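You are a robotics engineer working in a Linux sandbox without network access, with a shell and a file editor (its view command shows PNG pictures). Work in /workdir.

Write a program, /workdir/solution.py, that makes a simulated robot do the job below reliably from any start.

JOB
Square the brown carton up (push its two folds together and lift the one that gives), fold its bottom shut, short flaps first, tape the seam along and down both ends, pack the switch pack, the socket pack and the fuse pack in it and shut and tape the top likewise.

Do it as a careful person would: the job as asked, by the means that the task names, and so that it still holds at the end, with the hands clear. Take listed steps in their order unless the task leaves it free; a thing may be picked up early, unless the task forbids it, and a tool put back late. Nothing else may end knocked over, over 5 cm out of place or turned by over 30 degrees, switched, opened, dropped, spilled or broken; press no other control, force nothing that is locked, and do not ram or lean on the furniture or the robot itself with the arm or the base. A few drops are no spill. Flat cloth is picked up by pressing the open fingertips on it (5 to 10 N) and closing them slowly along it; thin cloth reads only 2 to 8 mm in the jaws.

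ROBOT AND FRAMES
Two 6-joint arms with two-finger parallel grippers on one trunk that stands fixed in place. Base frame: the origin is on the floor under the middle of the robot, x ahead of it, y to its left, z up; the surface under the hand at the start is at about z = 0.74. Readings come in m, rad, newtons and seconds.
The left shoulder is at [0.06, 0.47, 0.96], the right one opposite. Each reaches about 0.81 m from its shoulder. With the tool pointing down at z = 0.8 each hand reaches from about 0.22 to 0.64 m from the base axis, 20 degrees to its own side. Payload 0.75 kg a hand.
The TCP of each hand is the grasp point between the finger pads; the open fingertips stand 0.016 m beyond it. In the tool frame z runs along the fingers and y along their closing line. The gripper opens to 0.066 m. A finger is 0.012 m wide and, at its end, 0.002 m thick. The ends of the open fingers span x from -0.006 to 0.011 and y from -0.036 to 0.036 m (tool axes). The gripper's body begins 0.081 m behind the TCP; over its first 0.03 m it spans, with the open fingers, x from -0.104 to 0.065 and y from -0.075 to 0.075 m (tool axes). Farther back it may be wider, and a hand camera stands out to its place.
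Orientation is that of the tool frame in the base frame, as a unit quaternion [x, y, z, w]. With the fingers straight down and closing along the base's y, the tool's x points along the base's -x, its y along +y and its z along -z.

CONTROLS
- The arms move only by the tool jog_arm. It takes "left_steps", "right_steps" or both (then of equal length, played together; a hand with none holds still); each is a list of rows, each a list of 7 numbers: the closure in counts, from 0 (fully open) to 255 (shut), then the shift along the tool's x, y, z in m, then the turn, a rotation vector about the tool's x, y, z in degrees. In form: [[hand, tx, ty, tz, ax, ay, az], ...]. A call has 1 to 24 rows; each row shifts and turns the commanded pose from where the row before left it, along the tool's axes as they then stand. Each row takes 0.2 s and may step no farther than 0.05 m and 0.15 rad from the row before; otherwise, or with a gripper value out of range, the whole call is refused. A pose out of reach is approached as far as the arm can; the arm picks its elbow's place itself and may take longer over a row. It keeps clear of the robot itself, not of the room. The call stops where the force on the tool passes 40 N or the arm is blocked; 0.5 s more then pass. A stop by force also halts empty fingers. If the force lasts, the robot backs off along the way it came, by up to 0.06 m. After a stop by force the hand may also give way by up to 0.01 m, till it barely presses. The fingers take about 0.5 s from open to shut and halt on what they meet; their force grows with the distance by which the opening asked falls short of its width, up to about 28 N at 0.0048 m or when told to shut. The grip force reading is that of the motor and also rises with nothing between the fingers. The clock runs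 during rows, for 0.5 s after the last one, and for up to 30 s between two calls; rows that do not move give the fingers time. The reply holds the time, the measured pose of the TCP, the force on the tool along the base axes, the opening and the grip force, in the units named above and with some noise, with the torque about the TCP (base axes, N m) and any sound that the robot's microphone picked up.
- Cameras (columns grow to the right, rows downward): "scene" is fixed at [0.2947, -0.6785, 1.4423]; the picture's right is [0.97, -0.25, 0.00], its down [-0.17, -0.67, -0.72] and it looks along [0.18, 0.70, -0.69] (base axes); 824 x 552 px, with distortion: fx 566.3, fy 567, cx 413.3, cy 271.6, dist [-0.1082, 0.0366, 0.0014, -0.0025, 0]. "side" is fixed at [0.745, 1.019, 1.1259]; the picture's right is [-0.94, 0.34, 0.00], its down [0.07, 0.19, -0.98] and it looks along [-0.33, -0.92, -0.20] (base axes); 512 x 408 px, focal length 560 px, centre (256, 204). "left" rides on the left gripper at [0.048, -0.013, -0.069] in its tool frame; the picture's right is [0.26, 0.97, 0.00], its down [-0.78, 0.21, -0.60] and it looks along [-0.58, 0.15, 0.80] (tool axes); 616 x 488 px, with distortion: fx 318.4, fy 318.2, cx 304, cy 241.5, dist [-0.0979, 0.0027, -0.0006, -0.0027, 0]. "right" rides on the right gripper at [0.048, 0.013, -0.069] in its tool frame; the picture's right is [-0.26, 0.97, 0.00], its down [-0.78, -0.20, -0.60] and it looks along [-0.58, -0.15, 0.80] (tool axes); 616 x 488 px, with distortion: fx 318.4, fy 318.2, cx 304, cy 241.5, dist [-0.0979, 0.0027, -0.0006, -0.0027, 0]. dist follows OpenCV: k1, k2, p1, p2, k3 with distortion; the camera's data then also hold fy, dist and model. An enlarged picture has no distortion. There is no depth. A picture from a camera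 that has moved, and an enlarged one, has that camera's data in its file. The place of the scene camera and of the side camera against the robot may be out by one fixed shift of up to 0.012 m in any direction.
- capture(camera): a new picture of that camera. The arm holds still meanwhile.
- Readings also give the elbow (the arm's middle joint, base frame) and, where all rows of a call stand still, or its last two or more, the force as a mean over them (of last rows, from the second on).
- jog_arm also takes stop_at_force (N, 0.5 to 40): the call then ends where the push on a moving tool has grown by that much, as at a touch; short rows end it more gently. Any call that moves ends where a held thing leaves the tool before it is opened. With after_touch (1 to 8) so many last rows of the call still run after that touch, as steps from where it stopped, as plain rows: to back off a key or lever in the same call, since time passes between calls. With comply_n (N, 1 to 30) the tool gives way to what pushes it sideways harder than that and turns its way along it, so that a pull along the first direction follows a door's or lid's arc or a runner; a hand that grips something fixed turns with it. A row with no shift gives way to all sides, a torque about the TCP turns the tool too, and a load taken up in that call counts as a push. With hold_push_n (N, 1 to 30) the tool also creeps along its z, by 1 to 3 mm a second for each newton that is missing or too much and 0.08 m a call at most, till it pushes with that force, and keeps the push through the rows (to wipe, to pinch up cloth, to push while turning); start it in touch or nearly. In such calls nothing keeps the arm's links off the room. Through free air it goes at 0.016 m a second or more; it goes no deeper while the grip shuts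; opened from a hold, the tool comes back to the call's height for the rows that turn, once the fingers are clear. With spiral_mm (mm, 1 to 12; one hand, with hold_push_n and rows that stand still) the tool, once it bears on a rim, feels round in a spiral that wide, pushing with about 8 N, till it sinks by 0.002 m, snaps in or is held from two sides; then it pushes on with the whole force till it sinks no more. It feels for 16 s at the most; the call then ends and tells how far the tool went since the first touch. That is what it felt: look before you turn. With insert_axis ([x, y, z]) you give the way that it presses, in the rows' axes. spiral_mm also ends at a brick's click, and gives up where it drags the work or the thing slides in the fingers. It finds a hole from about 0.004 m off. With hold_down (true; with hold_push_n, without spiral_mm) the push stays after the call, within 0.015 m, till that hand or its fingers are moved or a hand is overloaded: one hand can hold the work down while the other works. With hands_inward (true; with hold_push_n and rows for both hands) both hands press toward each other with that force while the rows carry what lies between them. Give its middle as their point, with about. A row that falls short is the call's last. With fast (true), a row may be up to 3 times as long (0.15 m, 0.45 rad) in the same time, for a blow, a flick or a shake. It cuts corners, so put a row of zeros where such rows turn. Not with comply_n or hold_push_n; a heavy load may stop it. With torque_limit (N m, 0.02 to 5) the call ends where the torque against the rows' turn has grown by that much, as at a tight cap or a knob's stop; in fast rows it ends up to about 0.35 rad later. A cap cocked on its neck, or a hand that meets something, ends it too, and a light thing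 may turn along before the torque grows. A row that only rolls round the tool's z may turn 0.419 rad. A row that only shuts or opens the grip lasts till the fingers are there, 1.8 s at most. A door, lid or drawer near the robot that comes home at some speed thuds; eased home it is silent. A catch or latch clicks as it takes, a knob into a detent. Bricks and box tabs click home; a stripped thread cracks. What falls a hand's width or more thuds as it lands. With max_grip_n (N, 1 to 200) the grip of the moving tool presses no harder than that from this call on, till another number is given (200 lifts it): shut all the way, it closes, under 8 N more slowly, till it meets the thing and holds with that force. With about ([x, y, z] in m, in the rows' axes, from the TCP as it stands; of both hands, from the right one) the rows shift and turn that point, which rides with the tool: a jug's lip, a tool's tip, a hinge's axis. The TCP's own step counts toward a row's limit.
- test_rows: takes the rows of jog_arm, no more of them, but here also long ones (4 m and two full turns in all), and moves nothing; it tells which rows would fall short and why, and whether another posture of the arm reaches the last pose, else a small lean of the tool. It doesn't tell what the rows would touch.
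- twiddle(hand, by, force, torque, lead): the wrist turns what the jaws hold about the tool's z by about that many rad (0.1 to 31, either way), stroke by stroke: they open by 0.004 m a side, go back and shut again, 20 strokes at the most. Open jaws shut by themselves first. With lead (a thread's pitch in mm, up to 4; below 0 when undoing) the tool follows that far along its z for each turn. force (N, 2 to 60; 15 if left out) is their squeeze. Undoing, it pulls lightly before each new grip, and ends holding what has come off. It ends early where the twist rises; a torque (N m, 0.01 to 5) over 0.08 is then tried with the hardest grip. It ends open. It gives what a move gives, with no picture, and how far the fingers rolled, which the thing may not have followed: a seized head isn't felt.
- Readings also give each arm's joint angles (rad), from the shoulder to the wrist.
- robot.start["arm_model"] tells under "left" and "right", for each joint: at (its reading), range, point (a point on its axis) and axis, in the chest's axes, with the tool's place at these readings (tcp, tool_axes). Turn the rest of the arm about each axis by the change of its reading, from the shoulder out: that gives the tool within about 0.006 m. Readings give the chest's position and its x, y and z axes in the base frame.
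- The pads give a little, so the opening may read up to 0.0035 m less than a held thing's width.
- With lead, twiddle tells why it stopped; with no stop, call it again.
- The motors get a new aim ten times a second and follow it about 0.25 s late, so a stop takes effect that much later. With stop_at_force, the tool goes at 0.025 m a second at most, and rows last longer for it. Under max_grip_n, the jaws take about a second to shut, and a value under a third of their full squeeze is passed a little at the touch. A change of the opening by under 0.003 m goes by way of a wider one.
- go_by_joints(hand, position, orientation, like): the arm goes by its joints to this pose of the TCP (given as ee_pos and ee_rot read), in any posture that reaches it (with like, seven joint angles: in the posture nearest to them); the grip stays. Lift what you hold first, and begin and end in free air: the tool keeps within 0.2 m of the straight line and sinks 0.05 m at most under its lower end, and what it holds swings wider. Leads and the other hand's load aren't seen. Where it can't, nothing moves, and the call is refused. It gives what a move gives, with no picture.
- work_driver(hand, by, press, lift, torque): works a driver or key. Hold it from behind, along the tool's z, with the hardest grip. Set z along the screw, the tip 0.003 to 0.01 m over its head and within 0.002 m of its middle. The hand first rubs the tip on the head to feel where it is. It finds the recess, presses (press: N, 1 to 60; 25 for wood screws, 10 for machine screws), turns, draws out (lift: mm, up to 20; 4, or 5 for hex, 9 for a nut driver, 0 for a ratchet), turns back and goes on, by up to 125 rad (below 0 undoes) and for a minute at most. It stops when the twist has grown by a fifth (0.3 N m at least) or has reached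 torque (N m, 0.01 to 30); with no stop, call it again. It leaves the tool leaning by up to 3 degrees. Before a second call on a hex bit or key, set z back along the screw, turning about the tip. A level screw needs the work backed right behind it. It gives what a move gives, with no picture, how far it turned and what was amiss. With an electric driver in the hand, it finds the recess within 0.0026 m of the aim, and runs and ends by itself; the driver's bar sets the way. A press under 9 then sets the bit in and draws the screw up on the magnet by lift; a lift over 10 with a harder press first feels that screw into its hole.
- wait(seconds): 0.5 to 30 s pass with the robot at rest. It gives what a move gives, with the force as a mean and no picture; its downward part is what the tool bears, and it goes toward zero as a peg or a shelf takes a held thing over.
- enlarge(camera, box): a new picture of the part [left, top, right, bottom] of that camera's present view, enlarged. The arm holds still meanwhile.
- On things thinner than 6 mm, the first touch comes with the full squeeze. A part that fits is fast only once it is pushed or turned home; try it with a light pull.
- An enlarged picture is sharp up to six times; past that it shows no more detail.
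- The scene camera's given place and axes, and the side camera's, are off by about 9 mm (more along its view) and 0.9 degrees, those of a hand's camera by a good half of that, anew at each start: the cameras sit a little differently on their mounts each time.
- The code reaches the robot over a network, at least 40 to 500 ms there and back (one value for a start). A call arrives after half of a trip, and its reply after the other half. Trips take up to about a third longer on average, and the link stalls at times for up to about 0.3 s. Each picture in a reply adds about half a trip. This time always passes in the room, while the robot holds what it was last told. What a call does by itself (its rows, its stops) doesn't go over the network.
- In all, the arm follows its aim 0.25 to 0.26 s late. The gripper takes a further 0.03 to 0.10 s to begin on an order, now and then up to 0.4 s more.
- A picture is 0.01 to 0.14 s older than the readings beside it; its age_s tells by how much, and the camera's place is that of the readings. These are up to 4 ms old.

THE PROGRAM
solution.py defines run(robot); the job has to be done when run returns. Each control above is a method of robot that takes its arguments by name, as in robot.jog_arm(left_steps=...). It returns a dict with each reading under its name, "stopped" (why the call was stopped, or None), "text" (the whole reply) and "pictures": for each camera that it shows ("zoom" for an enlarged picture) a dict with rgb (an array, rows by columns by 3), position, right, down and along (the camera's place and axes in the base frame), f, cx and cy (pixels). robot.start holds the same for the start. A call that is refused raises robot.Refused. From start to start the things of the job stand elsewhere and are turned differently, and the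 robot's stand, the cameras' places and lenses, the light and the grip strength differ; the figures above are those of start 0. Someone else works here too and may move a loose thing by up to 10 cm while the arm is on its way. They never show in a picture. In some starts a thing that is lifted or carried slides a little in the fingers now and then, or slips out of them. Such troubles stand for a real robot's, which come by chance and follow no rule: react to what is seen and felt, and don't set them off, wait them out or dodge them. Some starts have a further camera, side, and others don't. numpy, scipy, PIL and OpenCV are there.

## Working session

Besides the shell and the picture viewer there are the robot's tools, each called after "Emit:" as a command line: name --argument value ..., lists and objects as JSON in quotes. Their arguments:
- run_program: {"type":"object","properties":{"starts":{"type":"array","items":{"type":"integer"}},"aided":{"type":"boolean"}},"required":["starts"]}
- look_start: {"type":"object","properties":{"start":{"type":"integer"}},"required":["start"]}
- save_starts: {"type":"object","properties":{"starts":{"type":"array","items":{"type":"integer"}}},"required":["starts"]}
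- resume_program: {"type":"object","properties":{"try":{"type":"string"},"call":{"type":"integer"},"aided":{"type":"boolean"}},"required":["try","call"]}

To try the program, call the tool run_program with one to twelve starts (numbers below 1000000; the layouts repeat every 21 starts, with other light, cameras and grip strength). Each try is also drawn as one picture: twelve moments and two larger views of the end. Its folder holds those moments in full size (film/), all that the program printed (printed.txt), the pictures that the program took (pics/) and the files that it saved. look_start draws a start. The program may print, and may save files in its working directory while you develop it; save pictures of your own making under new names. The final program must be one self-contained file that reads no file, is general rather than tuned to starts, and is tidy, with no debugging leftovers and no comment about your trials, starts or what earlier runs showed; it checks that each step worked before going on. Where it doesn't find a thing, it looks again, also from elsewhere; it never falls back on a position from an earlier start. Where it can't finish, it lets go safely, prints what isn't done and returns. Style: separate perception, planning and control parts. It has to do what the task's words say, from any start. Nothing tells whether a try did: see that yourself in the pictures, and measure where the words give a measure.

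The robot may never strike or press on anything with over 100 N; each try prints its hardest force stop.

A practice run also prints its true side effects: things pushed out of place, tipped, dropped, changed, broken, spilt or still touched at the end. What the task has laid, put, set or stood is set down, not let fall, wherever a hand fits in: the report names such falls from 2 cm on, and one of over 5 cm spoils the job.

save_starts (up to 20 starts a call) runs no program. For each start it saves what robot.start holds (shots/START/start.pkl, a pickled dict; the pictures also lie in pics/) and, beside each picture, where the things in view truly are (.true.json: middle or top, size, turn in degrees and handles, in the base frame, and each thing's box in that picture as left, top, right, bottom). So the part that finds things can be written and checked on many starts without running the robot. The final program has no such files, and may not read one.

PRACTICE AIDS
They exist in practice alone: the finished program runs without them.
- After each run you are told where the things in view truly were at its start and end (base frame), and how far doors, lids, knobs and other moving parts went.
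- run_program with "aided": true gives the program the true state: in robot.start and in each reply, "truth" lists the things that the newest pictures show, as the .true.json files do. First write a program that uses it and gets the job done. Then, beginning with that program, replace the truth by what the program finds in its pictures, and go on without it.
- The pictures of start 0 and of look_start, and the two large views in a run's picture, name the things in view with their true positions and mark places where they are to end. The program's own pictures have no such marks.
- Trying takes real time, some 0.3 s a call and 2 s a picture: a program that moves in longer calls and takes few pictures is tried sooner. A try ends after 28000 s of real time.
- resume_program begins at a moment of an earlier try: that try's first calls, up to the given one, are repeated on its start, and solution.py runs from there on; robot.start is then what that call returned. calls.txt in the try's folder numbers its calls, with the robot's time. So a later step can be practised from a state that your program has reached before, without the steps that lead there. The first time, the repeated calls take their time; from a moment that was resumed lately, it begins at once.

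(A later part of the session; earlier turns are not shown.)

```bash
cd /workdir && cat dev/lib.py
```

```text
import numpy as np, math, pickle
from scipy.spatial.transform import Rotation as Rot
np.set_printoptions(precision=4, suppress=True, linewidth=160)
A=lambda *v: np.array(v[0] if len(v)==1 else v, float)
def rx(d): return Rot.from_euler('x',d,degrees=True).as_matrix()
def ry(d): return Rot.from_euler('y',d,degrees=True).as_matrix()
def rz(d): return Rot.from_euler('z',d,degrees=True).as_matrix()
DOWN=np.diag([-1.,1.,-1.])
def unit(v): v=A(v); return v/np.linalg.norm(v)
def frame(z,y):
    z=unit(z); y=A(y); y=unit(y-z*(y@z)); return np.column_stack([np.cross(y,z),y,z])
def rotvec(R): return Rot.from_matrix(R).as_rotvec()
def expm(v): return Rot.from_rotvec(v).as_matrix()
H=('left','right')
LAG=A(.0045,.011,.009,.003,.003,.005)
SAG=A(0,-.0026,-.003,-.014,-.014,0)
OFFS={'left':np.radians([1.8,.25,.05,-5.3,.72,2.7]),'right':np.radians([-.95,.15,-.05,2.52,1.5,-.2])}
LOAD={h:(0,np.zeros(3)) for h in H}
def wrap(q): return (q+math.pi)%(2*math.pi)-math.pi
def solve(h,p,R,flip):
    q=ik(h,p,R,flip)
    return None if q is None else wrap(q-OFFS[h])
def inlim(q,m=.02): return bool(((q>LIM[:,0]+m)&(q<LIM[:,1]-m)).all())
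def near(h,p,R,q0):
    best=None
    for f in (False,True):
        q=solve(h,p,R,f)
        if q is None: return None
        c=np.abs(q-q0).sum()
        if best is None or c<best[0]: best=(c,q,inlim(q))
    return best[1:] 
def tfk(h,q): return fk(h,q+OFFS[h])[:2]
class Rig:
    def __init__(s,robot):
        s.r=robot; s.last=robot.start; s.truth={}; s.note(robot.start)
        s.cmd={}; s.aim={}; s.q={}; s.sgn={h:np.zeros(6) for h in H}
        for h in H: s.sync(h); s.cmd[h]=fk(h,s.q[h]+SAG*gravity(h,s.q[h]))[:2]
        s.grip={h:255 if s.last[h+'_finger_force']>10 else int(round(255*(1-min(1,s.last[h+'_grip_width']/0.066)))) for h in H}
        s.n=0; s.known=set()
    def read(s,h): return A(s.last[h+'_ee_pos']),Rot.from_quat(s.last[h+'_ee_rot']).as_matrix()
    def meas(s,h):
        q=joints(s.last,h); k=ik(h,*s.read(h),q[4]<0)
        return k if k is not None and np.abs(k-q).max()<.015 else q
    def sync(s,h):
        s.cmd[h]=s.read(h); s.q[h]=s.meas(h); s.aim[h]=s.pose(h); s.sgn[h]=np.zeros(6)
    def note(s,r):
        if 'left_ee_pos' in r: s.last=r
        t=r.get('truth')
        if t:
            for x in (t['things'] if isinstance(t,dict) else t): s.truth[x['name'].replace('brown carton ','')]=x
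    def pose(s,h): return tfk(h,s.meas(h))
    def force(s,h): return A(s.last[h+'_contact_force'])
    def path(s,way,step=0.03,turn=0.12,hold=0,free=False,**kw):
        aims={h:[] for h in way}
        cur={h:s.aim[h]+(s.grip[h],) for h in way}
        for k in range(len(next(iter(way.values())))):
            n=1; tg={}
            for h in way:
                w=way[h][k]; p0,R0,g0=cur[h]
                p=p0 if w[0] is None else A(w[0]); R=R0 if len(w)<2 or w[1] is None else w[1]; g=g0 if len(w)<3 or w[2] is None else w[2]
                tg[h]=(p,R,g)
                n=max(n,math.ceil(np.linalg.norm(p-p0)/step-1e-9),math.ceil(np.linalg.norm(rotvec(R0.T@R))/turn-1e-9))
            for h in way:
                p0,R0,g0=cur[h]; p,R,g=tg[h]; rv=rotvec(R0.T@R)
                for i in range(1,n+1): aims[h].append((p0+(p-p0)*i/n,R0@expm(rv*i/n),g))
                cur[h]=tg[h]
        Q={}
        for h in way:
            q0=s.q[h]; Q[h]=[]; warned=False
            for p,R,g in aims[h]:
                qa=near(h,p,R,q0)
                if qa is None or not qa[1] or np.abs(qa[0]-q0).max()>1.2:
                    if not warned: print('  UNREACH',h,p,None if qa is None else np.round(np.degrees(qa[0])),np.round(np.degrees(q0)))
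                    warned=True
                else: q0=qa[0]
                Q[h].append((q0,g))
        return s.play(Q,hold,free,**kw)
    def play(s,Q,hold=0,free=False,**kw):
        rows={}; cmds={}; sg={}
        for h in Q:
            Q[h]+=[Q[h][-1]]*hold
            q0=s.q[h]; sn=s.sgn[h].copy(); pc,Rc=s.cmd[h]; rows[h]=[]; cmds[h]=[]; sg[h]=[]
            for q,g in Q[h]:
                sn=np.clip(sn+(q-q0)/.0007,-1,1); q0=q
                p1,R1=fk(h,q+LAG*sn+SAG*gravity(h,q))[:2]
                d=Rc.T@(p1-pc); v=rotvec(Rc.T@R1); d*=min(1,.049/max(1e-9,np.linalg.norm(d))); v*=min(1,.149/max(1e-9,np.linalg.norm(v)))
                rows[h].append([int(g)]+list(map(float,d))+list(map(float,np.degrees(v))))
                pc,Rc=pc+Rc@d,Rc@expm(v); cmds[h].append((pc,Rc)); sg[h].append(sn)
        N=len(next(iter(rows.values())))
        for a in range(0,N,24):
            r=s.r.jog_arm(**{h+'_steps':rows[h][a:a+24] for h in Q},**kw); s.note(r); s.n+=1
            i=min(N,a+24)-1
            for h in Q:
                s.cmd[h]=cmds[h][i]; s.q[h],s.grip[h]=Q[h][i]; s.aim[h]=tfk(h,s.q[h]); s.sgn[h]=sg[h][i]
            if r['stopped']:
                print('  STOP',r['stopped'])
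                for h in H: s.sync(h)
                return r
        for h in Q:
            if ('hold_push_n' in kw and 'hands_inward' not in kw) or 'comply_n' in kw: s.sync(h)
            if free: s.settle(h)
        return r
    def settle(s,h,tol=.004):
        e=s.pose(h)[0]-s.aim[h][0]; er=np.linalg.norm(rotvec(s.pose(h)[1].T@s.aim[h][1]))
        if np.linalg.norm(e)>tol or er>.025 or h not in s.known:
            s.known.add(h)
            q=s.q[h]; p,R=fk(h,q+SAG*gravity(h,q)+LAG*np.clip((q-s.meas(h))/.003,-1,1))[:2]
            try: r=s.r.go_by_joints(hand=h,position=list(map(float,p)),orientation=list(map(float,Rot.from_matrix(R).as_quat())),like=list(map(float,np.insert(q,2,0))))
            except s.r.Refused as x: print('  refused',x); s.sync(h); return
            s.note(r); s.n+=1; s.cmd[h]=(p,R); print('  settle',h,np.round(e*1000),np.round((s.pose(h)[0]-s.aim[h][0])*1000))
    def jline(s,tg,**kw):
        """tg: {hand:(q,grip)}"""
        n=1
        for h,(q,g) in tg.items():
            L=[fk(h,s.q[h]+(q-s.q[h])*k/20) for k in range(21)]
            n=max(n,math.ceil(20*max(max(np.linalg.norm(a[0]-b[0])/.04,np.linalg.norm(rotvec(a[1].T@b[1]))/.125) for a,b in zip(L,L[1:]))),math.ceil(np.abs(q-s.q[h]).max()/.15))
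        return s.play({h:[(s.q[h]+(q-s.q[h])*(i+1)/n,s.grip[h] if g is None else g) for i in range(n)] for h,(q,g) in tg.items()},**kw)
    def jmove(s,h,p,R,flip=False,g=None,**kw):
        q1=solve(h,p,R,flip); q0=s.q[h]
        if not inlim(q1): print('  LIMIT',h,np.round(np.degrees(q1)))
        if q1[4]*q0[4]<0:
            m=(q0+q1)/2; m[4]=np.sign(q0[4])*.25; s.jline({h:(m.copy(),g)}); m[4]*=-1; s.jline({h:(m,g)})
        s.jline({h:(q1,g)},**kw)
        if np.abs(joints(s.last,h)-q1).max()>.2: print('  posture',joints(s.last,h),q1)
    def gun(s):
        t=s.truth['red tape gun']; return f"gun c{t['centre']} h{t.get('handles')} yaw{t.get('yaw')} tilt{t['tilt']}"
    def go(s,h,p=None,R=None,g=None,**kw): return s.path({h:[(p,R,g)]},**kw)
    def both(s,l,r,**kw): return s.path({'left':[l],'right':[r]},**kw)
    def show(s,h,tag=''):
        p,R=s.pose(h); pc,Rc=s.aim[h]
        print(f"[{s.n}] {tag} {h[0]} p{p} e{np.round((p-pc)*1000,1)} er{np.round(np.degrees(rotvec(R@Rc.T)),1)} F{s.force(h)} w{s.last[h+'_grip_width']} g{s.last[h+'_finger_force']}")
    def cap(s,c):
        r=s.r.capture(camera=c); s.note(r); s.n+=1; return r['pictures'][c]
    def zoom(s,c,box):
        r=s.r.enlarge(camera=c,box=[int(b) for b in box]); s.note(r); s.n+=1; return r['pictures']['zoom']
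    def zoom_at(s,c,P,half):
        cam=s.r.start['pictures'][c] if c in s.r.start.get('pictures',{}) else s.cap(c)
        d=A(P)-cam['position']; z=d@cam['along']; u=cam['cx']+cam['f']*(d@cam['right'])/z; v=cam['cy']+cam['f']*(d@cam['down'])/z
        hh,ww=cam['rgb'].shape[:2]; a=half*cam['f']/z; b=a*hh/ww
        return s.zoom(c,[max(0,u-a),max(0,v-b),min(ww,u+a),min(hh,v+b)])
    def angles(s):
        return ' '.join(f"{''.join(w[0] for w in k.split())}={v['now']:.0f}" for k,v in sorted(s.truth.items()) if 'now' in v and k not in('back wall','left wall') and abs(v['now'])>.6)
    def carton(s):
        t=s.truth['brown carton']; return f"c{t['centre']} yaw{t.get('yaw')} tilt{t['tilt']} "+s.angles()
LIM=np.array([[-3.054,3.054],[-1.815,1.2217],[0.035,3.107],[-3.054,3.054],[-1.8326,2.199],[-3.054,3.054]])
L1=math.hypot(.3,.06); OFF=math.atan2(.06,.3); L2=0.3; L3=0.2
def shoulder(h): return A(0.06,0.47 if h=='left' else -0.47,0.96)
def _r(ax,a):
    c,s=math.cos(a),math.sin(a)
    return np.array([[c,-s,0],[s,c,0],[0,0,1]] if ax=='z' else [[c,0,s],[0,1,0],[-s,0,c]])
def gravity(h,q):
    sg=-1 if h=='left' else 1; s=shoulder(h); ax=[];pt=[]
    R=_r('z',sg*q[0]); ax+=[sg*Z,R[:,1]]; pt+=[s,s]
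    e=s+R@_r('y',q[1]+OFF)@A(0,0,L1); ax.append(R[:,1]); pt.append(e)
    R=R@_r('y',q[1]+q[2]); w=e+R@A(0,0,L2); ax.append(sg*R[:,2]); pt.append(w)
    R=R@_r('z',sg*q[3]); ax.append(R[:,1]); pt.append(w)
    R=R@_r('y',q[4]); ax.append(sg*R[:,2]); pt.append(w); R=R@_r('z',sg*q[5])
    ms=[(1,.8,s+.68*(e-s)),(2,.32,e+.35*(w-e)),(3,.41,e+.85*(w-e)),(4,.12,w+.04*R[:,2]),(5,.6,w+.1*R[:,2]-.01*R[:,0]),(5,LOAD[h][0],w+R@LOAD[h][1])]
    return A([sum(-9.81*m*((c-pt[j])[1]*ax[j][0]-(c-pt[j])[0]*ax[j][1]) for k,m,c in ms if k>=j) for j in range(6)])
def fk(h,q):
    az=-q[0] if h=='left' else q[0]
    R=_r('z',az); e=shoulder(h)+R@_r('y',q[1]+OFF)@A(0,0,L1)
    R=R@_r('y',q[1]+q[2]); w=e+R@A(0,0,L2)
    sg=-1 if h=='left' else 1
    R=R@_r('z',sg*q[3])@_r('y',q[4])@_r('z',sg*q[5])
    return w+R[:,2]*L3,R,e,w
def ik(h,p,R,flip=False):
    w=A(p)-R[:,2]*L3-shoulder(h); az=math.atan2(w[1],w[0]); r=math.hypot(w[0],w[1]); d=np.linalg.norm(w)
    c=(d*d-L1*L1-L2*L2)/(2*L1*L2)
    if abs(c)>1: return None
    b=math.acos(c); a=math.atan2(r,w[2])-math.atan2(L2*math.sin(b),L1+L2*c)
    M=(_r('z',az)@_r('y',a+b)).T@R
    q5=math.acos(np.clip(M[2,2],-1,1)); q4=math.atan2(M[1,2],M[0,2]); q6=math.atan2(M[2,1],-M[2,0])
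    if flip: q5=-q5; q4=(q4+2*math.pi)%(2*math.pi)-math.pi; q6=(q6+2*math.pi)%(2*math.pi)-math.pi
    sg=-1 if h=='left' else 1
    return A(sg*az,a-OFF,b+OFF,sg*q4,q5,sg*q6)
def joints(r,h): return np.delete(A(r[h+'_joint angles']),2)
Z=A(0,0,1)
def cs(d): return math.cos(math.radians(d)),math.sin(math.radians(d))
def boxpose(g):
    """centre of the walls and axes (u, h: bottom->top, w: front->back)"""
    T=g.truth; P=lambda k:A(T[k]['pivot'])
    h=unit(-A(T['right wall']['axis'])); u=-A(T['front bottom flap']['axis']); u=unit(u-h*(u@h)); w=np.cross(u,h)
    co,si=cs(T['right wall']['now'])
    return A(T['brown carton']['centre'])+.075*(co*u+si*w),np.column_stack([u,h,w])
def plan_ok(h,poses,q0,verbose=True):
    out=[]
    for p,R in poses:
        qa=near(h,p,R,q0)
        if qa is None: out.append(None); print('  none',h,p); continue
        q0=qa[0]; out.append(qa)
        if verbose: print('  ',h[0],np.round(np.degrees(q0)),qa[1])
    return out
def part(g,name):
    t=g.truth[name]; return A(t['pivot']),unit(t['axis']),t['now']
def status(g,tag=''):
    c,b=boxpose(g); print(g.n,tag,'C',np.round(c,3),'az%.0f'%np.degrees(math.atan2(b[1,0],b[0,0])),'h',np.round(b[:2,1],2),g.angles(),np.round(g.force('left')),np.round(g.force('right')))
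def inward(g,name):
    P,ax,now=part(g,name); n=unit(np.cross(ax,Z)); return P,n
def lean(*vs):
    return unit(-Z+sum(A(v)*math.tan(math.radians(a)) for v,a in vs))
def within(h,P,R,far=.578):
    """lean the tool about its fingertip P towards the shoulder until the wrist is within reach"""
    for _ in range(90):
        d=shoulder(h)-P
        if np.linalg.norm(d+.216*R[:,2])<=far: break
        R=expm(unit(np.cross(-R[:,2],d))*.01)@R
    return R
def tipat(P,R): return P-R@A(.002,0,.016)
def counts(g): return int(round(255*(1-min(1,g/.066))))
def flap_pose(P,n,R0,th,lam,gap,r):
    ax=np.cross(Z,n); M=expm(ax*math.radians(lam)); F=expm(ax*math.radians(th)); R=M@R0
    tipo=P+F@(r*Z-.0035*n)
    return tipo+M@n*max(gap,.0035)/2-R@A(.002,0,.016),R,(255 if gap==0 else counts(gap))

def clamp(h,sy,C,B,t1,t2,gap,op=.066):
    u,hh,w=B.T; n=u if h=='left' else -u
    R=frame(n,sy*w); R=expm(np.cross(n,-w)*math.radians(t1))@expm(np.cross(n,-Z)*math.radians(t2))@R
    return C-n*gap+op/2*w-R@A(.002,sy*op/2,.016),R,counts(op)
def errs(g): return [np.round((g.pose(h)[0]-g.aim[h][0])*1000) for h in H]
def dense(poses,turn=.1,step=.03):
    o=[poses[0][:2]]
    for a,b in zip(poses,poses[1:]):
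        rv=rotvec(a[1].T@b[1]); n=max(1,math.ceil(np.linalg.norm(rv)/turn),math.ceil(np.linalg.norm(b[0]-a[0])/step))
        o+=[(a[0]+(b[0]-a[0])*i/n,a[1]@expm(rv*i/n)) for i in range(1,n+1)]
    return o
def margin(h,poses,flip):
    q=solve(h,*poses[0][:2],flip); m=1; Q=[]
    if q is None: return -9,Q
    for p,R in dense(poses):
        qa=near(h,p,R,q)
        if qa is None: return -5,Q
        m=min(m,(qa[0]-LIM[:,0]).min(),(LIM[:,1]-qa[0]).min(),.6-np.abs(qa[0]-q).max(),.4); q=qa[0]; Q.append(q)
    return m,Q
def choose(h,variants,q0):
    o=[]
    for k,poses in variants.items():
        for f in (False,True):
            m,Q=margin(h,poses,f); o.append((m-(.02*np.abs(Q[0]-q0).sum() if Q else 0),m,k,f))
    o.sort(key=lambda x:-x[0]); print('  choose',h,[(round(x[1],2),x[2],x[3]) for x in o[:3]]); return o[0][2:]
def approach(g,h,pose,flip,via=1.08):
    p,R=g.aim[h]
    g.jmove(h,pose[0],pose[1],flip,g=pose[2] if len(pose)>2 else None,free=True)

TG=ry(-46)@DOWN@rz(180); ROLLER=A(.188,-.033,-.003)
def gunframe(g):
    t=g.truth['red tape gun']; c=A(t['centre']); d=unit(c-A(t['handles'][0])); p,R=g.pose('right')
    gy=-R[:,1]; gz=unit(np.cross(d,gy)); G=np.column_stack([d,np.cross(gz,d),gz])@rz(-11.5)
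    ro=c+G@A(.141,-.05,0)
    return ro,G,'t%.0f ty%.0f'%(np.degrees(math.atan2(R[:,2]@G[:,0],-R[:,2]@G[:,2])),np.degrees(G[:,0]@R[:,1]))
```

```bash
cd /workdir && for f in e7 e20 e28 e29; do echo "#### $f"; cat dev/$f.py; done
```

```text
#### e7
def run(robot):
    g=Rig(robot); print(g.carton())
    t=g.truth['brown carton']; c=A(t['centre']); c[2]=0.74; u=rz(t['yaw'])@A(1,0,0); v=np.cross(Z,u)
    pl,RL=g.pose('left'); pr,RR=g.pose('right')
    g.both((pl,RL),(pr-0.01*Z-0.006*u,RR),step=.005); print(g.carton())
    g.both((pl-0.04*u,RL),(pr-0.02*Z-0.012*u,RR),step=.008); print(g.carton())
    g.path({'left':[(pl-0.08*u+0.01*Z,RL),(pl-0.12*u+0.15*Z,RL)]}); print(g.carton())
    for k in range(5):
        g.go('right',pr-(0.04+0.02*k)*Z-0.012*u,step=.005); print(g.carton(),g.force('right'))
    g.zoom_at('side',c+0.05*Z,0.25)
    for k in range(5):
        g.go('right',pr-(0.09-0.035*k)*Z-0.012*u,step=.005); print(g.carton(),g.force('right'))
    g.note(robot.wait(seconds=20)); print(g.carton())
    g.zoom_at('side',c+0.05*Z,0.25)
#### e20
def run(robot):
    g=Rig(robot); g.cap('scene'); status(g)
    C,B=boxpose(g); u=B[:,0]; C0=C; C=C+.01*Z
    C1=A(.38,-.09,C[2]+.11); Bs=[expm(-u*math.radians(f))@B for f in (30,60,90)]
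    B2=rz(-45-np.degrees(math.atan2(u[1],u[0])))@Bs[-1]; C2=A(.38,-.09,.74+.126); G=.1135
    K=[[(C+.14*Z,B,20,0,.16)],[(C,B,20,0,.13)],[(C,B,20,0,G)],[(C+.04*Z,B,15,0,G),(C1,B,0,0,G)],[(C1,b,0,0,G) for b in Bs],[(C2+.04*Z,B2,0,30,G)],[(C2-.002*Z,B2,0,30,G)],[(C2,B2,0,30,.135)],[(C2+.12*Z,B2,0,35,.14)]]
    SY={}
    for h in H:
        SY[h],f=choose(h,{sy:[clamp(h,sy,*k) for ks in K for k in ks] for sy in(1,-1)},g.q[h])
        approach(g,h,clamp(h,SY[h],*K[0][0]),f)
    def go(keys,**kw):
        g.path({h:[clamp(h,SY[h],*k) for k in keys] for h in H},**kw); status(g); print('    ',errs(g))
    hi=dict(hands_inward=True,hold_push_n=3)
    go(K[1],free=True); go(K[2],step=.008); go(K[2],hold=8,**hi)
    go(K[3],**hi); go(K[4],**hi); go(K[5],**hi); go(K[6],step=.008,**hi); go(K[7],step=.01); go(K[8],free=True)
    g.zoom_at('scene',C+.05*Z,.28)
#### e28
def pair(g,names,Rf,K,tag,pics=()):
    C,B=boxpose(g); u=B[:,0]
    PN={h:part(g,n)[0] for h,n in zip(H,names)}
    d=unit((PN['right']-PN['left'])*A(1,1,0))
    def pose(h,sy,th,r,tilt,gr=255,off=.0035):
        n=d if h=='left' else -d
        R=frame(Rf(h,n,u,tilt),sy*n)
        c,s=cs(th); tip=PN[h]+r*(c*Z+s*n)+off*(s*Z-c*n)
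        R=within(h,tip,R); return tipat(tip,R),R,gr
    SY={}
    for h in H:
        SY[h],f=choose(h,{sy:[pose(h,sy,*k) for ks in K for k in ks] for sy in(1,-1)},g.q[h])
        approach(g,h,pose(h,SY[h],*K[0][0]),f)
    for i,ks in enumerate(K[1:]):
        g.path({h:[pose(h,SY[h],*k) for k in ks] for h in H},step=.01); status(g,tag+str(ks[-1][0]))
        if tag=='S' and i==0: g.note(g.r.wait(seconds=8)); status(g,'held')
        if i in pics: g.zoom_at('scene',C+.05*Z,.22)
        if tag=='L' and i==1 and min(g.truth[n]['now'] for n in names)<12: 
            g.path({h:[pose(h,SY[h],*k) for k in K[0]] for h in H},step=.02); return False
    return True
def short(g,mx):
    return pair(g,('left bottom flap','right bottom flap'),lambda h,n,u,t:lean((n,t)),[[(10,.14,25)],[(60,.055,22),(90,.055,15),(120,.055,10),(mx,.055,5)],[(120,.055,10),(90,.055,15),(60,.055,22),(10,.14,25)]],'S')
def long(g):
    return pair(g,('back bottom flap','front bottom flap'),lambda h,n,u,t:lean((n,t)) if h=='right' else lean((n,t-25),(u,38)),
      [[(0,.12,30,255,.025)],[(0,.055,30,255,.02)],[(0,.055,30),(30,.055,30)],[(45,.052,32)],[(60,.05,35)],[(75,.045,38)],[(90,.045,40)],[(100,.045,40)],[(60,.05,35),(20,.1,30)]],'L',(6,7))
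def run(robot):
    g=Rig(robot); g.cap('scene'); status(g)
    for mx in (138,144,150,158):
        short(g,mx)
        if long(g): break
#### e29
def run(robot):
    g=Rig(robot); g.cap('scene'); status(g)
    names=('back bottom flap','front bottom flap')
    C,B=boxpose(g); u=B[:,0]
    PN={h:part(g,n)[0] for h,n in zip(H,names)}
    d=unit((PN['right']-PN['left'])*A(1,1,0)); bias={h:np.zeros(3) for h in H}
    def pose(h,sy,th,r,t,gr=255,off=.0035):
        n=d if h=='left' else -d
        R=frame(lean((n,t)) if h=='right' else lean((n,t-25),(u,38)),sy*n)
        c,s=cs(th); tip=PN[h]+r*(c*Z+s*n)+off*(s*Z-c*n)
        R=within(h,tip,R); return tipat(tip,R)+bias[h],R,gr
    K=[[(0,.12,30,255,.025)],[(0,.058,30,255,.02)],[(0,.058,30)],[(12,.058,30)],[(25,.058,30)],[(40,.056,32)],[(55,.054,35)],[(70,.05,38)],[(82,.048,40)],[(92,.048,40)]]
    SY={}
    for h in H:
        SY[h],f=choose(h,{sy:[pose(h,sy,*k) for ks in K for k in ks] for sy in(1,-1)},g.q[h])
        approach(g,h,pose(h,SY[h],*K[0][0]),f)
    for i,ks in enumerate(K[1:]):
        g.path({h:[pose(h,SY[h],*k) for k in ks] for h in H},step=.01); status(g,ks[-1][0])
        for h in H:
            e=g.aim[h][0]-g.pose(h)[0]; bias[h]=e*min(1,.025/np.linalg.norm(e))*.8
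        print('    ',errs(g))
    g.zoom_at('scene',C+.05*Z,.22);g.zoom_at('side',C+.05*Z,.22); g.note(robot.wait(seconds=6)); status(g)
    bias={h:np.zeros(3) for h in H}
    g.path({h:[pose(h,SY[h],*k) for k in [(60,.06,35),(20,.1,30),(10,.14,30)]] for h in H},step=.02); status(g)
    g.zoom_at('scene',C+.05*Z,.22)
```

```bash
cd /workdir && for f in e6 e31 e35 e36 e37 e38 e39 e11; do echo "#### $f"; cat dev/$f.py; done
```

```text
#### e6
def run(robot):
    g=Rig(robot)
    def tool(inward,tilt,sgn):
        co,si=cs(tilt); return frame(-Z*co+inward*si,sgn*inward)
    def tip(P,R): return P-R@A(0.002,0,0.016)
    W=lambda: g.truth['right wall']['now']
    tl=tr=30; hl=0.002; hr=0.007
    t=g.truth['brown carton']; c=A(t['centre']); c[2]=0.74; u=rz(t['yaw'])@A(1,0,0)
    Lf=c-0.11*u; Rf=c+0.26*u; gr=255; K=c+0.11*u
    RL=tool(u,tl,-1); RR=tool(-u,tr,1)
    g.both((tip(Lf-0.02*u+0.04*Z,RL),RL,gr),(tip(Rf+0.02*u+0.04*Z,RR),RR,gr),free=True)
    g.both((tip(Lf-0.02*u+0.02*Z,RL),RL,gr),(tip(Rf+0.02*u+0.02*Z,RR),RR,gr),free=True); g.show('left'); g.show('right')
    g.both((tip(Lf-0.02*u-0.008*Z,RL),RL),(tip(Rf+0.02*u-0.008*Z,RR),RR),step=0.006)
    dl,dr=[(g.pose(h)[0]-g.aim[h][0])*Z-0.008*Z for h in H]
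    z0={h:g.pose(h)[0][2] for h in H}
    dl=dl+hl*Z; dr=dr+hr*Z
    for k,(a,th,tl) in enumerate(((-.012,2,30),(0.004,2,30),(0.012,2,30),(0.02,4,30),(0.026,6,30),(0.028,9,30),(0.028,13,30),(.024,18,30),(.02,25,33),(.015,35,37),(.012,50,42),(.01,70,47),(.01,90,50),(.01,105,55),(.01,90,55),(.01,75,55),(.01,60,55),(.0,45,55),(-.02,30,55))):
        co,si=cs(th); P=K+0.15*co*u+(0.15*si-0.0052)*Z; d=unit(Lf-P); RL=tool(u,tl,-1)
        g.both((tip(Lf+a*u+dl,RL),RL),(tip(P+a*d+dr,RR),RR),step=0.006)
        print(th,g.carton(),g.force('left'),g.force('right'),[np.round((g.pose(h)[0]-g.aim[h][0])*1000) for h in H])
        if th in (25,70,105): g.zoom_at('side',c+0.05*Z,0.25)
        if g.last['stopped']: break
    g.both((tip(Lf-0.04*u+.02*Z,RL),RL),(tip(Rf+0.03*u+0.12*Z,RR),RR)); print(g.carton())
    robot.wait(seconds=10);g.zoom_at('side',c+0.05*Z,0.25); print(g.carton())
#### e31
def gunframe(g):
    t=g.truth['red tape gun']; c=A(t['centre']); d=unit(c-A(t['handles'][0])); p,R=g.pose('right')
    gy=-R[:,1]; gz=unit(np.cross(d,gy)); G=np.column_stack([d,np.cross(gz,d),gz])@rz(-11.5)
    ro=c+G@A(.141,-.05,0)
    print('  gun t_eff %.0f'%np.degrees(math.atan2(R[:,2]@G[:,0],-R[:,2]@G[:,2])),'tool-y in G',np.round(G.T@R[:,1],2),'roller in G',np.round(G.T@(ro-p),3),'w',g.last['right_grip_width'],g.force('right'))
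    return ro,G
def run(robot):
    g=Rig(robot); g.cap('scene'); status(g)
    g.go('left',A(.28,.12,1.08),free=True)
    g.go('right',A(.3,-.3,1.1)); g.jmove('right',A(.42,-.38,1.0),DOWN); g.cap('right')
    G=g.truth['red tape gun']; T=ry(-46)@DOWN@rz(180)
    Rg=rz(G['yaw']); hp=A(G['handles'][0]); gp=hp+Rg@A(0.045,0,-0.005); R=Rg@T
    sy,f=choose('right',{1:[(gp+.14*Z,R),(gp,R)]},g.q['right'])
    g.jmove('right',gp+0.14*Z,R,flip=f,g=0,free=True); print(np.round(np.degrees(g.q['right'])))
    g.go('right',gp+0.04*Z,R,free=True); g.go('right',gp,R,step=.008); g.show('right'); gunframe(g)
    g.zoom_at('scene',gp,.2)
    g.go('right',g=255,max_grip_n=200); gunframe(g)
    g.go('right',gp+0.2*Z,R,step=.015,hold=2); g.show('right','lift'); gunframe(g)
    g.zoom_at('scene',gp+.2*Z,.2)
    C,B=boxpose(g); u=B[:,0]; az=np.degrees(math.atan2(u[1],u[0]))
    def gpose(P,pit):
        Gm=rz(az)@ry(pit)@rx(90); return P-Gm@A(.19,-.033,0),Gm@T
    top=C+.054*Z
    K=[gpose(top+a*u+z*Z,pit) for a,z,pit in ((.18,.04,85),(.13,-.045,85),(.12,.012,70),(0,.012,55),(-.1135,.012,45),(-.126,-.04,35),(-.13,-.04,65))]
    sy,f=choose('right',{1:K},g.q['right'])
    g.jmove('right',*K[0],f); print(np.round(np.degrees(g.q['right']))); g.show('right'); g.cap('side'); ro,G=gunframe(g)
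    g.zoom_at('side',ro+.08*Z,.22); g.zoom_at('side',ro,.07); g.cap('right')
#### e35
def heard(g):
    t=g.last['text']; return t[t.index('heard'):].split('\n')[0] if 'heard' in t else ''
def run(robot):
    LOAD['right']=(.55,A(0,0,.2)+TG.T@A(.075,0,0))
    g=Rig(robot); g.cap('side'); g.cap('scene'); status(g)
    C,B=boxpose(g); u=B[:,0]; w=np.cross(Z,u); az=np.degrees(math.atan2(u[1],u[0])); top=C+.053*Z
    off=np.zeros(3)
    def gpose(a,z,pit):
        Gm=rz(az)@ry(pit)@rx(90); return top+a*u+z*Z+off-Gm@ROLLER,Gm@TG
    def st(tag):
        ro,G,tx=gunframe(g); c,b=boxpose(g); d=ro-c-.053*Z
        print(g.n,tag,'ro',np.round(1000*A(d@u,d@w,d[2])),tx,'C',np.round(1000*A((c-C)@u,(c-C)@w)),'%.0f'%g.truth['back bottom flap']['now'],np.round(g.force('left')),np.round(g.force('right')),heard(g))
    def gun(*ks,**kw): g.path({'right':[gpose(*k) for k in ks]},**kw); st(ks[-1])
    def lp(sy,a,z):
        R=frame(lean((u,48)),sy*w); return tipat(top+a*u+z*Z,R),R,0
    sy,f=choose('left',{sy:[lp(sy,-.075,.08),lp(sy,-.075,-.02)] for sy in(1,-1)},g.q['left'])
    approach(g,'left',lp(sy,-.075,.08),f); g.go('left',*lp(sy,-.075,-.02),step=.012); st('hold')
    gun((.16,.03,85),free=True); gun((.14,-.05,85),free=True)
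    ro,G,tx=gunframe(g); off-=w*((ro-top)@w); print(np.round(G.T@np.column_stack([u,w,Z]),2))
    def wait(t): g.note(robot.wait(seconds=t)); st('wait')
    gun((.098,-.05,85),step=.004); wait(1); wait(1); wait(1); gun((.098,-.03,85),step=.003); gun((.098,-.008,85),step=.003)
    off-=w*.005
    gun((.098,-.003,85),(.092,-.004,80),(.085,-.004,75),step=.002); gun((.07,-.004,70),step=.003); gun((.055,-.004,70),step=.003);  g.zoom_at('scene',top+.1*u,.08)
    wait(1); wait(1); wait(1); gun((.03,-.004,70),step=.003); g.zoom_at('scene',top+.1*u,.08)
#### e36
def heard(g):
    t=g.last['text']; return t[t.index('heard'):].split('\n')[0] if 'heard' in t else ''
def run(robot):
    LOAD['right']=(.55,A(0,0,.2)+TG.T@A(.075,0,0))
    g=Rig(robot); g.cap('side'); g.cap('scene'); status(g)
    C,B=boxpose(g); u=B[:,0]; w=np.cross(Z,u); az=np.degrees(math.atan2(u[1],u[0])); top=C+.053*Z
    off=-.011*w
    def gpose(a,z,pit):
        Gm=rz(az)@ry(pit)@rx(90); return top+a*u+z*Z+off-Gm@ROLLER,Gm@TG
    def st(tag):
        ro,G,tx=gunframe(g); c,b=boxpose(g); d=ro-c-.053*Z
        print(g.n,tag,'ro',np.round(1000*A(d@u,d@w,d[2])),tx,'C',np.round(1000*A((c-C)@u,(c-C)@w)),'%.0f'%g.truth['back bottom flap']['now'],np.round(g.force('left')),np.round(g.force('right')),heard(g))
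    def gun(*ks,**kw): g.path({'right':[gpose(*k) for k in ks]},**kw); st(ks[-1])
    def lp(sy,a,z):
        R=frame(lean((u,48)),sy*w); return tipat(top+a*u+z*Z,R),R,0
    sy=np.sign(g.pose('left')[1][:,1]@w)
    g.go('left',*lp(sy,-.09,.03),step=.01,free=True); st('left up'); g.go('left',*lp(sy,-.2,.1)); g.go('left',A(.36,.2,1.05)); st('left away')
    g.go('right',g.aim['right'][0]+.012*Z,free=True)
    gun((.03,-.004,70),step=.003); gun((0,-.004,65),step=.004); gun((-.03,-.004,60),step=.004); gun((-.06,-.004,52),step=.004); gun((-.09,-.004,45),step=.004);  gun((-.105,-.004,42),step=.004)
    def l2(z):
        P=top+.02*u+.055*w+z*Z; R=within('left',P,frame(lean((u,35),(-w,25)),u)); 
        if R[:,0]@w>0: R=R@rz(180)
        return tipat(P,R),R,255
    sy,f=choose('left',{1:[l2(.07),l2(-.025)]},g.q['left'])
    approach(g,'left',l2(.06),f); g.go('left',*l2(-.025),step=.012); st('hold'); g.zoom_at('scene',top-.05*u,.22)
    gun((-.115,-.002,40),(-.12,-.01,38),(-.105,-.02,36),step=.002); gun((-.098,-.03,35),step=.003); gun((-.098,-.045,35),step=.003); gun((-.098,-.06,35),step=.003); g.zoom_at('side',top-.12*u,.12)
    gun((-.11,-.06,62),step=.003,turn=.05); g.zoom_at('side',top-.12*u,.12)
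    gun((-.17,-.05,62),step=.006); gun((-.19,.06,50)); g.go('left',*l2(.08)); g.zoom_at('side',top-.05*u,.18); g.zoom_at('scene',top,.18)
#### e37
def clamp2(h,sy,C,u,roll,tilt,gap,dz=0,op=.066):
    n=u if h=='left' else -u; w=np.cross(Z,u)
    M=expm(u*math.radians(roll))
    R=expm(np.cross(n,-Z)*math.radians(tilt))@M@frame(n,sy*w)
    return C-n*gap+M@Z*dz-R@A(.002,0,.016),R,counts(op)
def run(robot):
    LOAD['right']=(.55,A(0,0,.2)+TG.T@A(.075,0,0))
    g=Rig(robot); g.cap('scene'); status(g)
    g.go('left',A(.3,.2,1.08),free=True)
    Rg=rz(1); gp=A(.488,-.426,.769)+Rg@A(.045,0,-.005); R=Rg@TG
    g.go('right',g.aim['right'][0]+A(0,0,.05),free=True)
    sy,f=choose('right',{1:[(gp+.2*Z,R),(gp,R)]},g.q['right'])
    g.jmove('right',gp+.22*Z,R,flip=f,free=True); g.go('right',gp+.03*Z,R,step=.02); print(g.gun(),g.force('right'))
    g.go('right',gp+.002*Z,R,step=.006); print(g.gun(),g.force('right'))
    LOAD['right']=(0,np.zeros(3))
    g.go('right',gp,R); print(g.gun(),g.force('right'))
    g.go('right',g=0); print(g.gun(),g.force('right'))
    g.go('right',gp+.15*Z,R,step=.02); print(g.gun()); g.cap('scene')
    C,B=boxpose(g); u=B[:,0]; az=np.degrees(math.atan2(u[1],u[0])); U=lambda a:rz(a)@A(1,0,0)
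    C1=A(.37,-.08,.95); C2=A(.37,-.10,.74+.0535); G=.1135; dz=-.015
    best=[]
    for sg in(1,-1):
        K=[[(C+.1*Z,u,0,55,.135,dz)],[(C,u,0,50,.128,dz)],[(C,u,0,50,G,dz)],[(C+.03*Z,u,0,50,G,dz),(C1,U(-85),0,0,G,dz)],[(C1,U(-85),sg*r,0,G,dz) for r in(45,90,135,180)],[(C2+.05*Z,U(-115),sg*180,35,G,dz)],[(C2-.002*Z,U(-115),sg*180,35,G,dz)],[(C2,U(-115),sg*180,35,.135,dz)],[(C2+.14*Z,U(-115),sg*180,35,.135,dz)]]
        m={h:max((margin(h,[clamp2(h,sy,*k) for ks in K for k in ks],f)[0],sy,f) for sy in(1,-1) for f in(False,True)) for h in H}
        print(sg,m); best.append((min(v[0] for v in m.values()),sg,K,m))
    _,sg,K,m=max(best,key=lambda b:b[0])
    if _<0: return
    for h in H: approach(g,h,clamp2(h,m[h][1],*K[0][0]),m[h][2])
    def go(keys,**kw):
        g.path({h:[clamp2(h,m[h][1],*k) for k in keys] for h in H},**kw); status(g); print('    ',errs(g))
    hi=dict(hands_inward=True,hold_push_n=3)
    go(K[1],free=True); go(K[2],step=.008); go(K[2],hold=8,**hi)
    go(K[3],**hi); go(K[4],**hi); go(K[5],**hi); go(K[6],step=.008,**hi); go(K[7],step=.01); go(K[8],free=True)
    g.zoom_at('scene',C,.28)
    for k in ('switch pack','socket pack','fuse pack'): print(g.truth[k])
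#### e38
def clamp2(h,sy,C,u,roll,tilt,gap,dz=0,op=.066):
    n=u if h=='left' else -u; w=np.cross(Z,u); tilt=tilt*(.8 if h=='left' else 1)
    M=expm(u*math.radians(roll))
    R=M@expm(u*math.radians(sy[1]))@expm(np.cross(n,-Z)*math.radians(tilt*(1 if abs(roll)<90 else -1)))@frame(n,sy[0]*w)
    return C-n*gap+M@Z*dz-R@A(.002,0,.016),R,counts(op)
def splay(g,names,Rf,K):
    C,B=boxpose(g); u=B[:,0]
    PN={h:part(g,n)[0] for h,n in zip(H,names)}
    d=unit((PN['right']-PN['left'])*A(1,1,0))
    def pose(h,sy,th,r,tilt,off=.004):
        n=d if h=='left' else -d
        c,s=cs(th); tip=PN[h]+r*(c*Z+s*n)-off*(s*Z-c*n)
        R=within(h,tip,frame(Rf(h,n,u,tilt),sy*n)); return tipat(tip,R),R,255
    SY={}
    for h in H:
        SY[h],f=choose(h,{sy:[pose(h,sy,*k) for ks in K for k in ks] for sy in(1,-1)},g.q[h])
        approach(g,h,pose(h,SY[h],*K[0][0]),f)
    for i,ks in enumerate(K[1:]):
        g.path({h:[pose(h,SY[h],*k) for k in ks] for h in H},step=.01); status(g,ks[-1][0])
        if i==len(K)-3: g.note(g.r.wait(seconds=6))
def run(robot):
    g=Rig(robot); g.cap('scene'); status(g)
    C,B=boxpose(g); u=B[:,0]; az=np.degrees(math.atan2(u[1],u[0])); U=lambda a:rz(a)@A(1,0,0)
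    C1=A(.37,-.08,.95); C2=A(.38,-.09,.74+.0535); G=.1135; dz=-.01
    best=[]
    for sg in(1,-1):
        K=[[(C+.1*Z,u,0,55,.135,dz)],[(C,u,0,50,.128,dz)],[(C,u,0,50,G,dz)],[(C+.03*Z,u,0,50,G,dz),(C1,U(-85),0,0,G,dz)],[(C1,U(-85),sg*r,0,G,dz) for r in(45,90,135,180)],[(C2+.05*Z,U(-44),sg*180,42,G,dz)],[(C2-.002*Z,U(-44),sg*180,42,G,dz)],[(C2,U(-44),sg*180,42,.13,dz)],[(C2+.14*Z,U(-44),sg*180,55,.15,dz)]]
        m={h:max((margin(h,[clamp2(h,sy,*k) for ks in K for k in ks],f)[0],sy,f) for sy in[(a,b) for a in(1,-1) for b in((0,) if h=='right' else (-35,-20,0,20,35))] for f in(False,True)) for h in H}
        print(sg,m); best.append((min(v[0] for v in m.values()),sg,K,m))
    _,sg,K,m=max(best,key=lambda b:b[0])
    if _<0: return
    for h in H: approach(g,h,clamp2(h,m[h][1],*K[0][0]),m[h][2])
    def go(keys,**kw):
        g.path({h:[clamp2(h,m[h][1],*k) for k in keys] for h in H},**kw); status(g); print('    ',errs(g))
    hi=dict(hands_inward=True,hold_push_n=3)
    go(K[1],free=True); go(K[2],step=.008); go(K[2],hold=8,**hi)
    go(K[3],**hi); go(K[4],**hi); go(K[5],**hi); go(K[6],step=.008,**hi); go(K[7],step=.01); go(K[8],free=True)
    g.zoom_at('scene',C,.28)
    splay(g,('left top flap','right top flap'),lambda h,n,u,t:lean((n,t)),[[(15,.12,20)],[(15,.06,20)],[(0,.06,20),(-30,.06,22),(-60,.06,25)],[(-90,.06,25),(-105,.06,25)],[(-60,.09,25),(-10,.13,25)]])
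    splay(g,('back top flap','front top flap'),lambda h,n,u,t:lean((n,t)) if h=='right' else lean((n,t-15),(u,30)),[[(15,.12,25)],[(15,.062,25)],[(0,.06,25),(-30,.06,25)],[(-60,.06,25)],[(-30,.09,25),(0,.13,25)]])
    g.zoom_at('scene',C,.28)
    for k in ('switch pack','socket pack','fuse pack','left top flap','front top flap','left bottom flap'): print(g.truth[k])
#### e39
def pk(g,n): t=g.truth[n]; return f"{n[:3]} {t['centre']} y{t['yaw']} t{t['tilt']}"
def pack(g,name,w0,roll,phi=30):
    h='left'; t=g.truth[name]; c=A(t['centre']); a=rz(t['yaw'])@A(1,0,0); ht=t['size'][2]
    C,B=boxpose(g); u=B[:,0]; w=np.cross(Z,u); co,si=cs(phi)
    def hand(c,e,M=np.eye(3),dz=0,gr=0):
        z=-Z*co-e*si; x=e*co-Z*si; R=M@np.column_stack([x,np.cross(z,x),z])
        return tipat(c+M@(-e*.012+(ht/2-.016)*Z)+dz*Z,R),R,gr
    s,f=choose(h,{s:[hand(c,s*a,dz=.1),hand(c,s*a)] for s in(1,-1)},g.q[h])
    approach(g,h,hand(c,s*a,dz=.1),f); g.go(h,*hand(c,s*a,dz=.04),free=True); g.go(h,*hand(c,s*a),step=.012); g.show(h)
    g.go(h,g=255,max_grip_n=200); g.show(h); g.go(h,*hand(c,s*a,dz=.2,gr=255),hold=3); g.show(h,'lift'); print(pk(g,name))
    T=A(C[0],C[1],.747+ht/2+.006)+.015*u+w0*w; M=expm(u*math.radians(roll))
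    s,f=choose(h,{1:[hand(T,-u,M,.17),hand(T,-u,M)]},g.q[h])
    approach(g,h,hand(T,-u,M,.17,255),f); print(pk(g,name)); g.go(h,*hand(T,-u,M,.05,255),step=.02); status(g); g.go(h,*hand(T,-u,M,0,255),step=.008); status(g); g.show(h); print(pk(g,name))
    g.zoom_at('scene',C+.05*Z,.22)
    g.go(h,g=0); print(pk(g,name)); g.go(h,*hand(T,-u,M,.17),step=.02); status(g); print(pk(g,name))
def run(robot):
    g=Rig(robot); g.cap('scene'); status(g); g.go('right',A(.4,-.38,1.05),free=True)
    pack(g,'switch pack',.034,10); pack(g,'socket pack',-.034,-10); g.zoom_at('scene',A(.39,-.1,.8),.22)
#### e11
def run(robot):
    g=Rig(robot); g.cap('scene'); g.cap('side'); print(g.carton())
    C,B=boxpose(g); u=B[:,0]; print(C,B)
    def st(tag=''):
        c,b=boxpose(g); print(g.n,tag,'C',c,'az %.0f'%np.degrees(math.atan2(b[1,0],b[0,0])),'h',np.round(b[:,1],2),g.angles(),g.force('left'),g.force('right'))
    g.go('left',[.22,.2,1.12],DOWN,free=True)
    P=part(g,'front bottom flap')[0]; n=B[:,2]*A(1,1,0); R=frame(-Z,-n)
    g.go('right',g.aim['right'][0]+.1*Z)
    g.jmove('right',P+.11*Z,R); g.go('right',P+.11*Z,R,60,free=True); g.show('right'); print(joints(g.last,'right'))
    g.go('right',P-.002*Z,R,step=.015); st('down')
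    g.go('right',g=255,max_grip_n=15); st('grip'); g.show('right')
    g.go('right',P+.025*Z,R,step=.01); st('lift'); g.zoom_at('side',C+.05*Z,.28)
    C1=A(.39,-.07,C[2]); ang=10-np.degrees(math.atan2(u[1],u[0]))
    g.path({'right':[(C+(C1-C)*k+rz(ang*k)@(P-C)+.025*Z,rz(ang*k)@R) for k in (.25,.5,.75,1)]},turn=.08); st('turned')
    g.go('right',g.aim['right'][0]-.027*Z,step=.006); st('set'); g.zoom_at('side',C+.05*Z,.28)
    g.go('right',g=60); g.go('right',g.aim['right'][0]+.12*Z); st('free'); print(joints(g.last,'right'))
    g.zoom_at('scene',C+.05*Z,.28)
```

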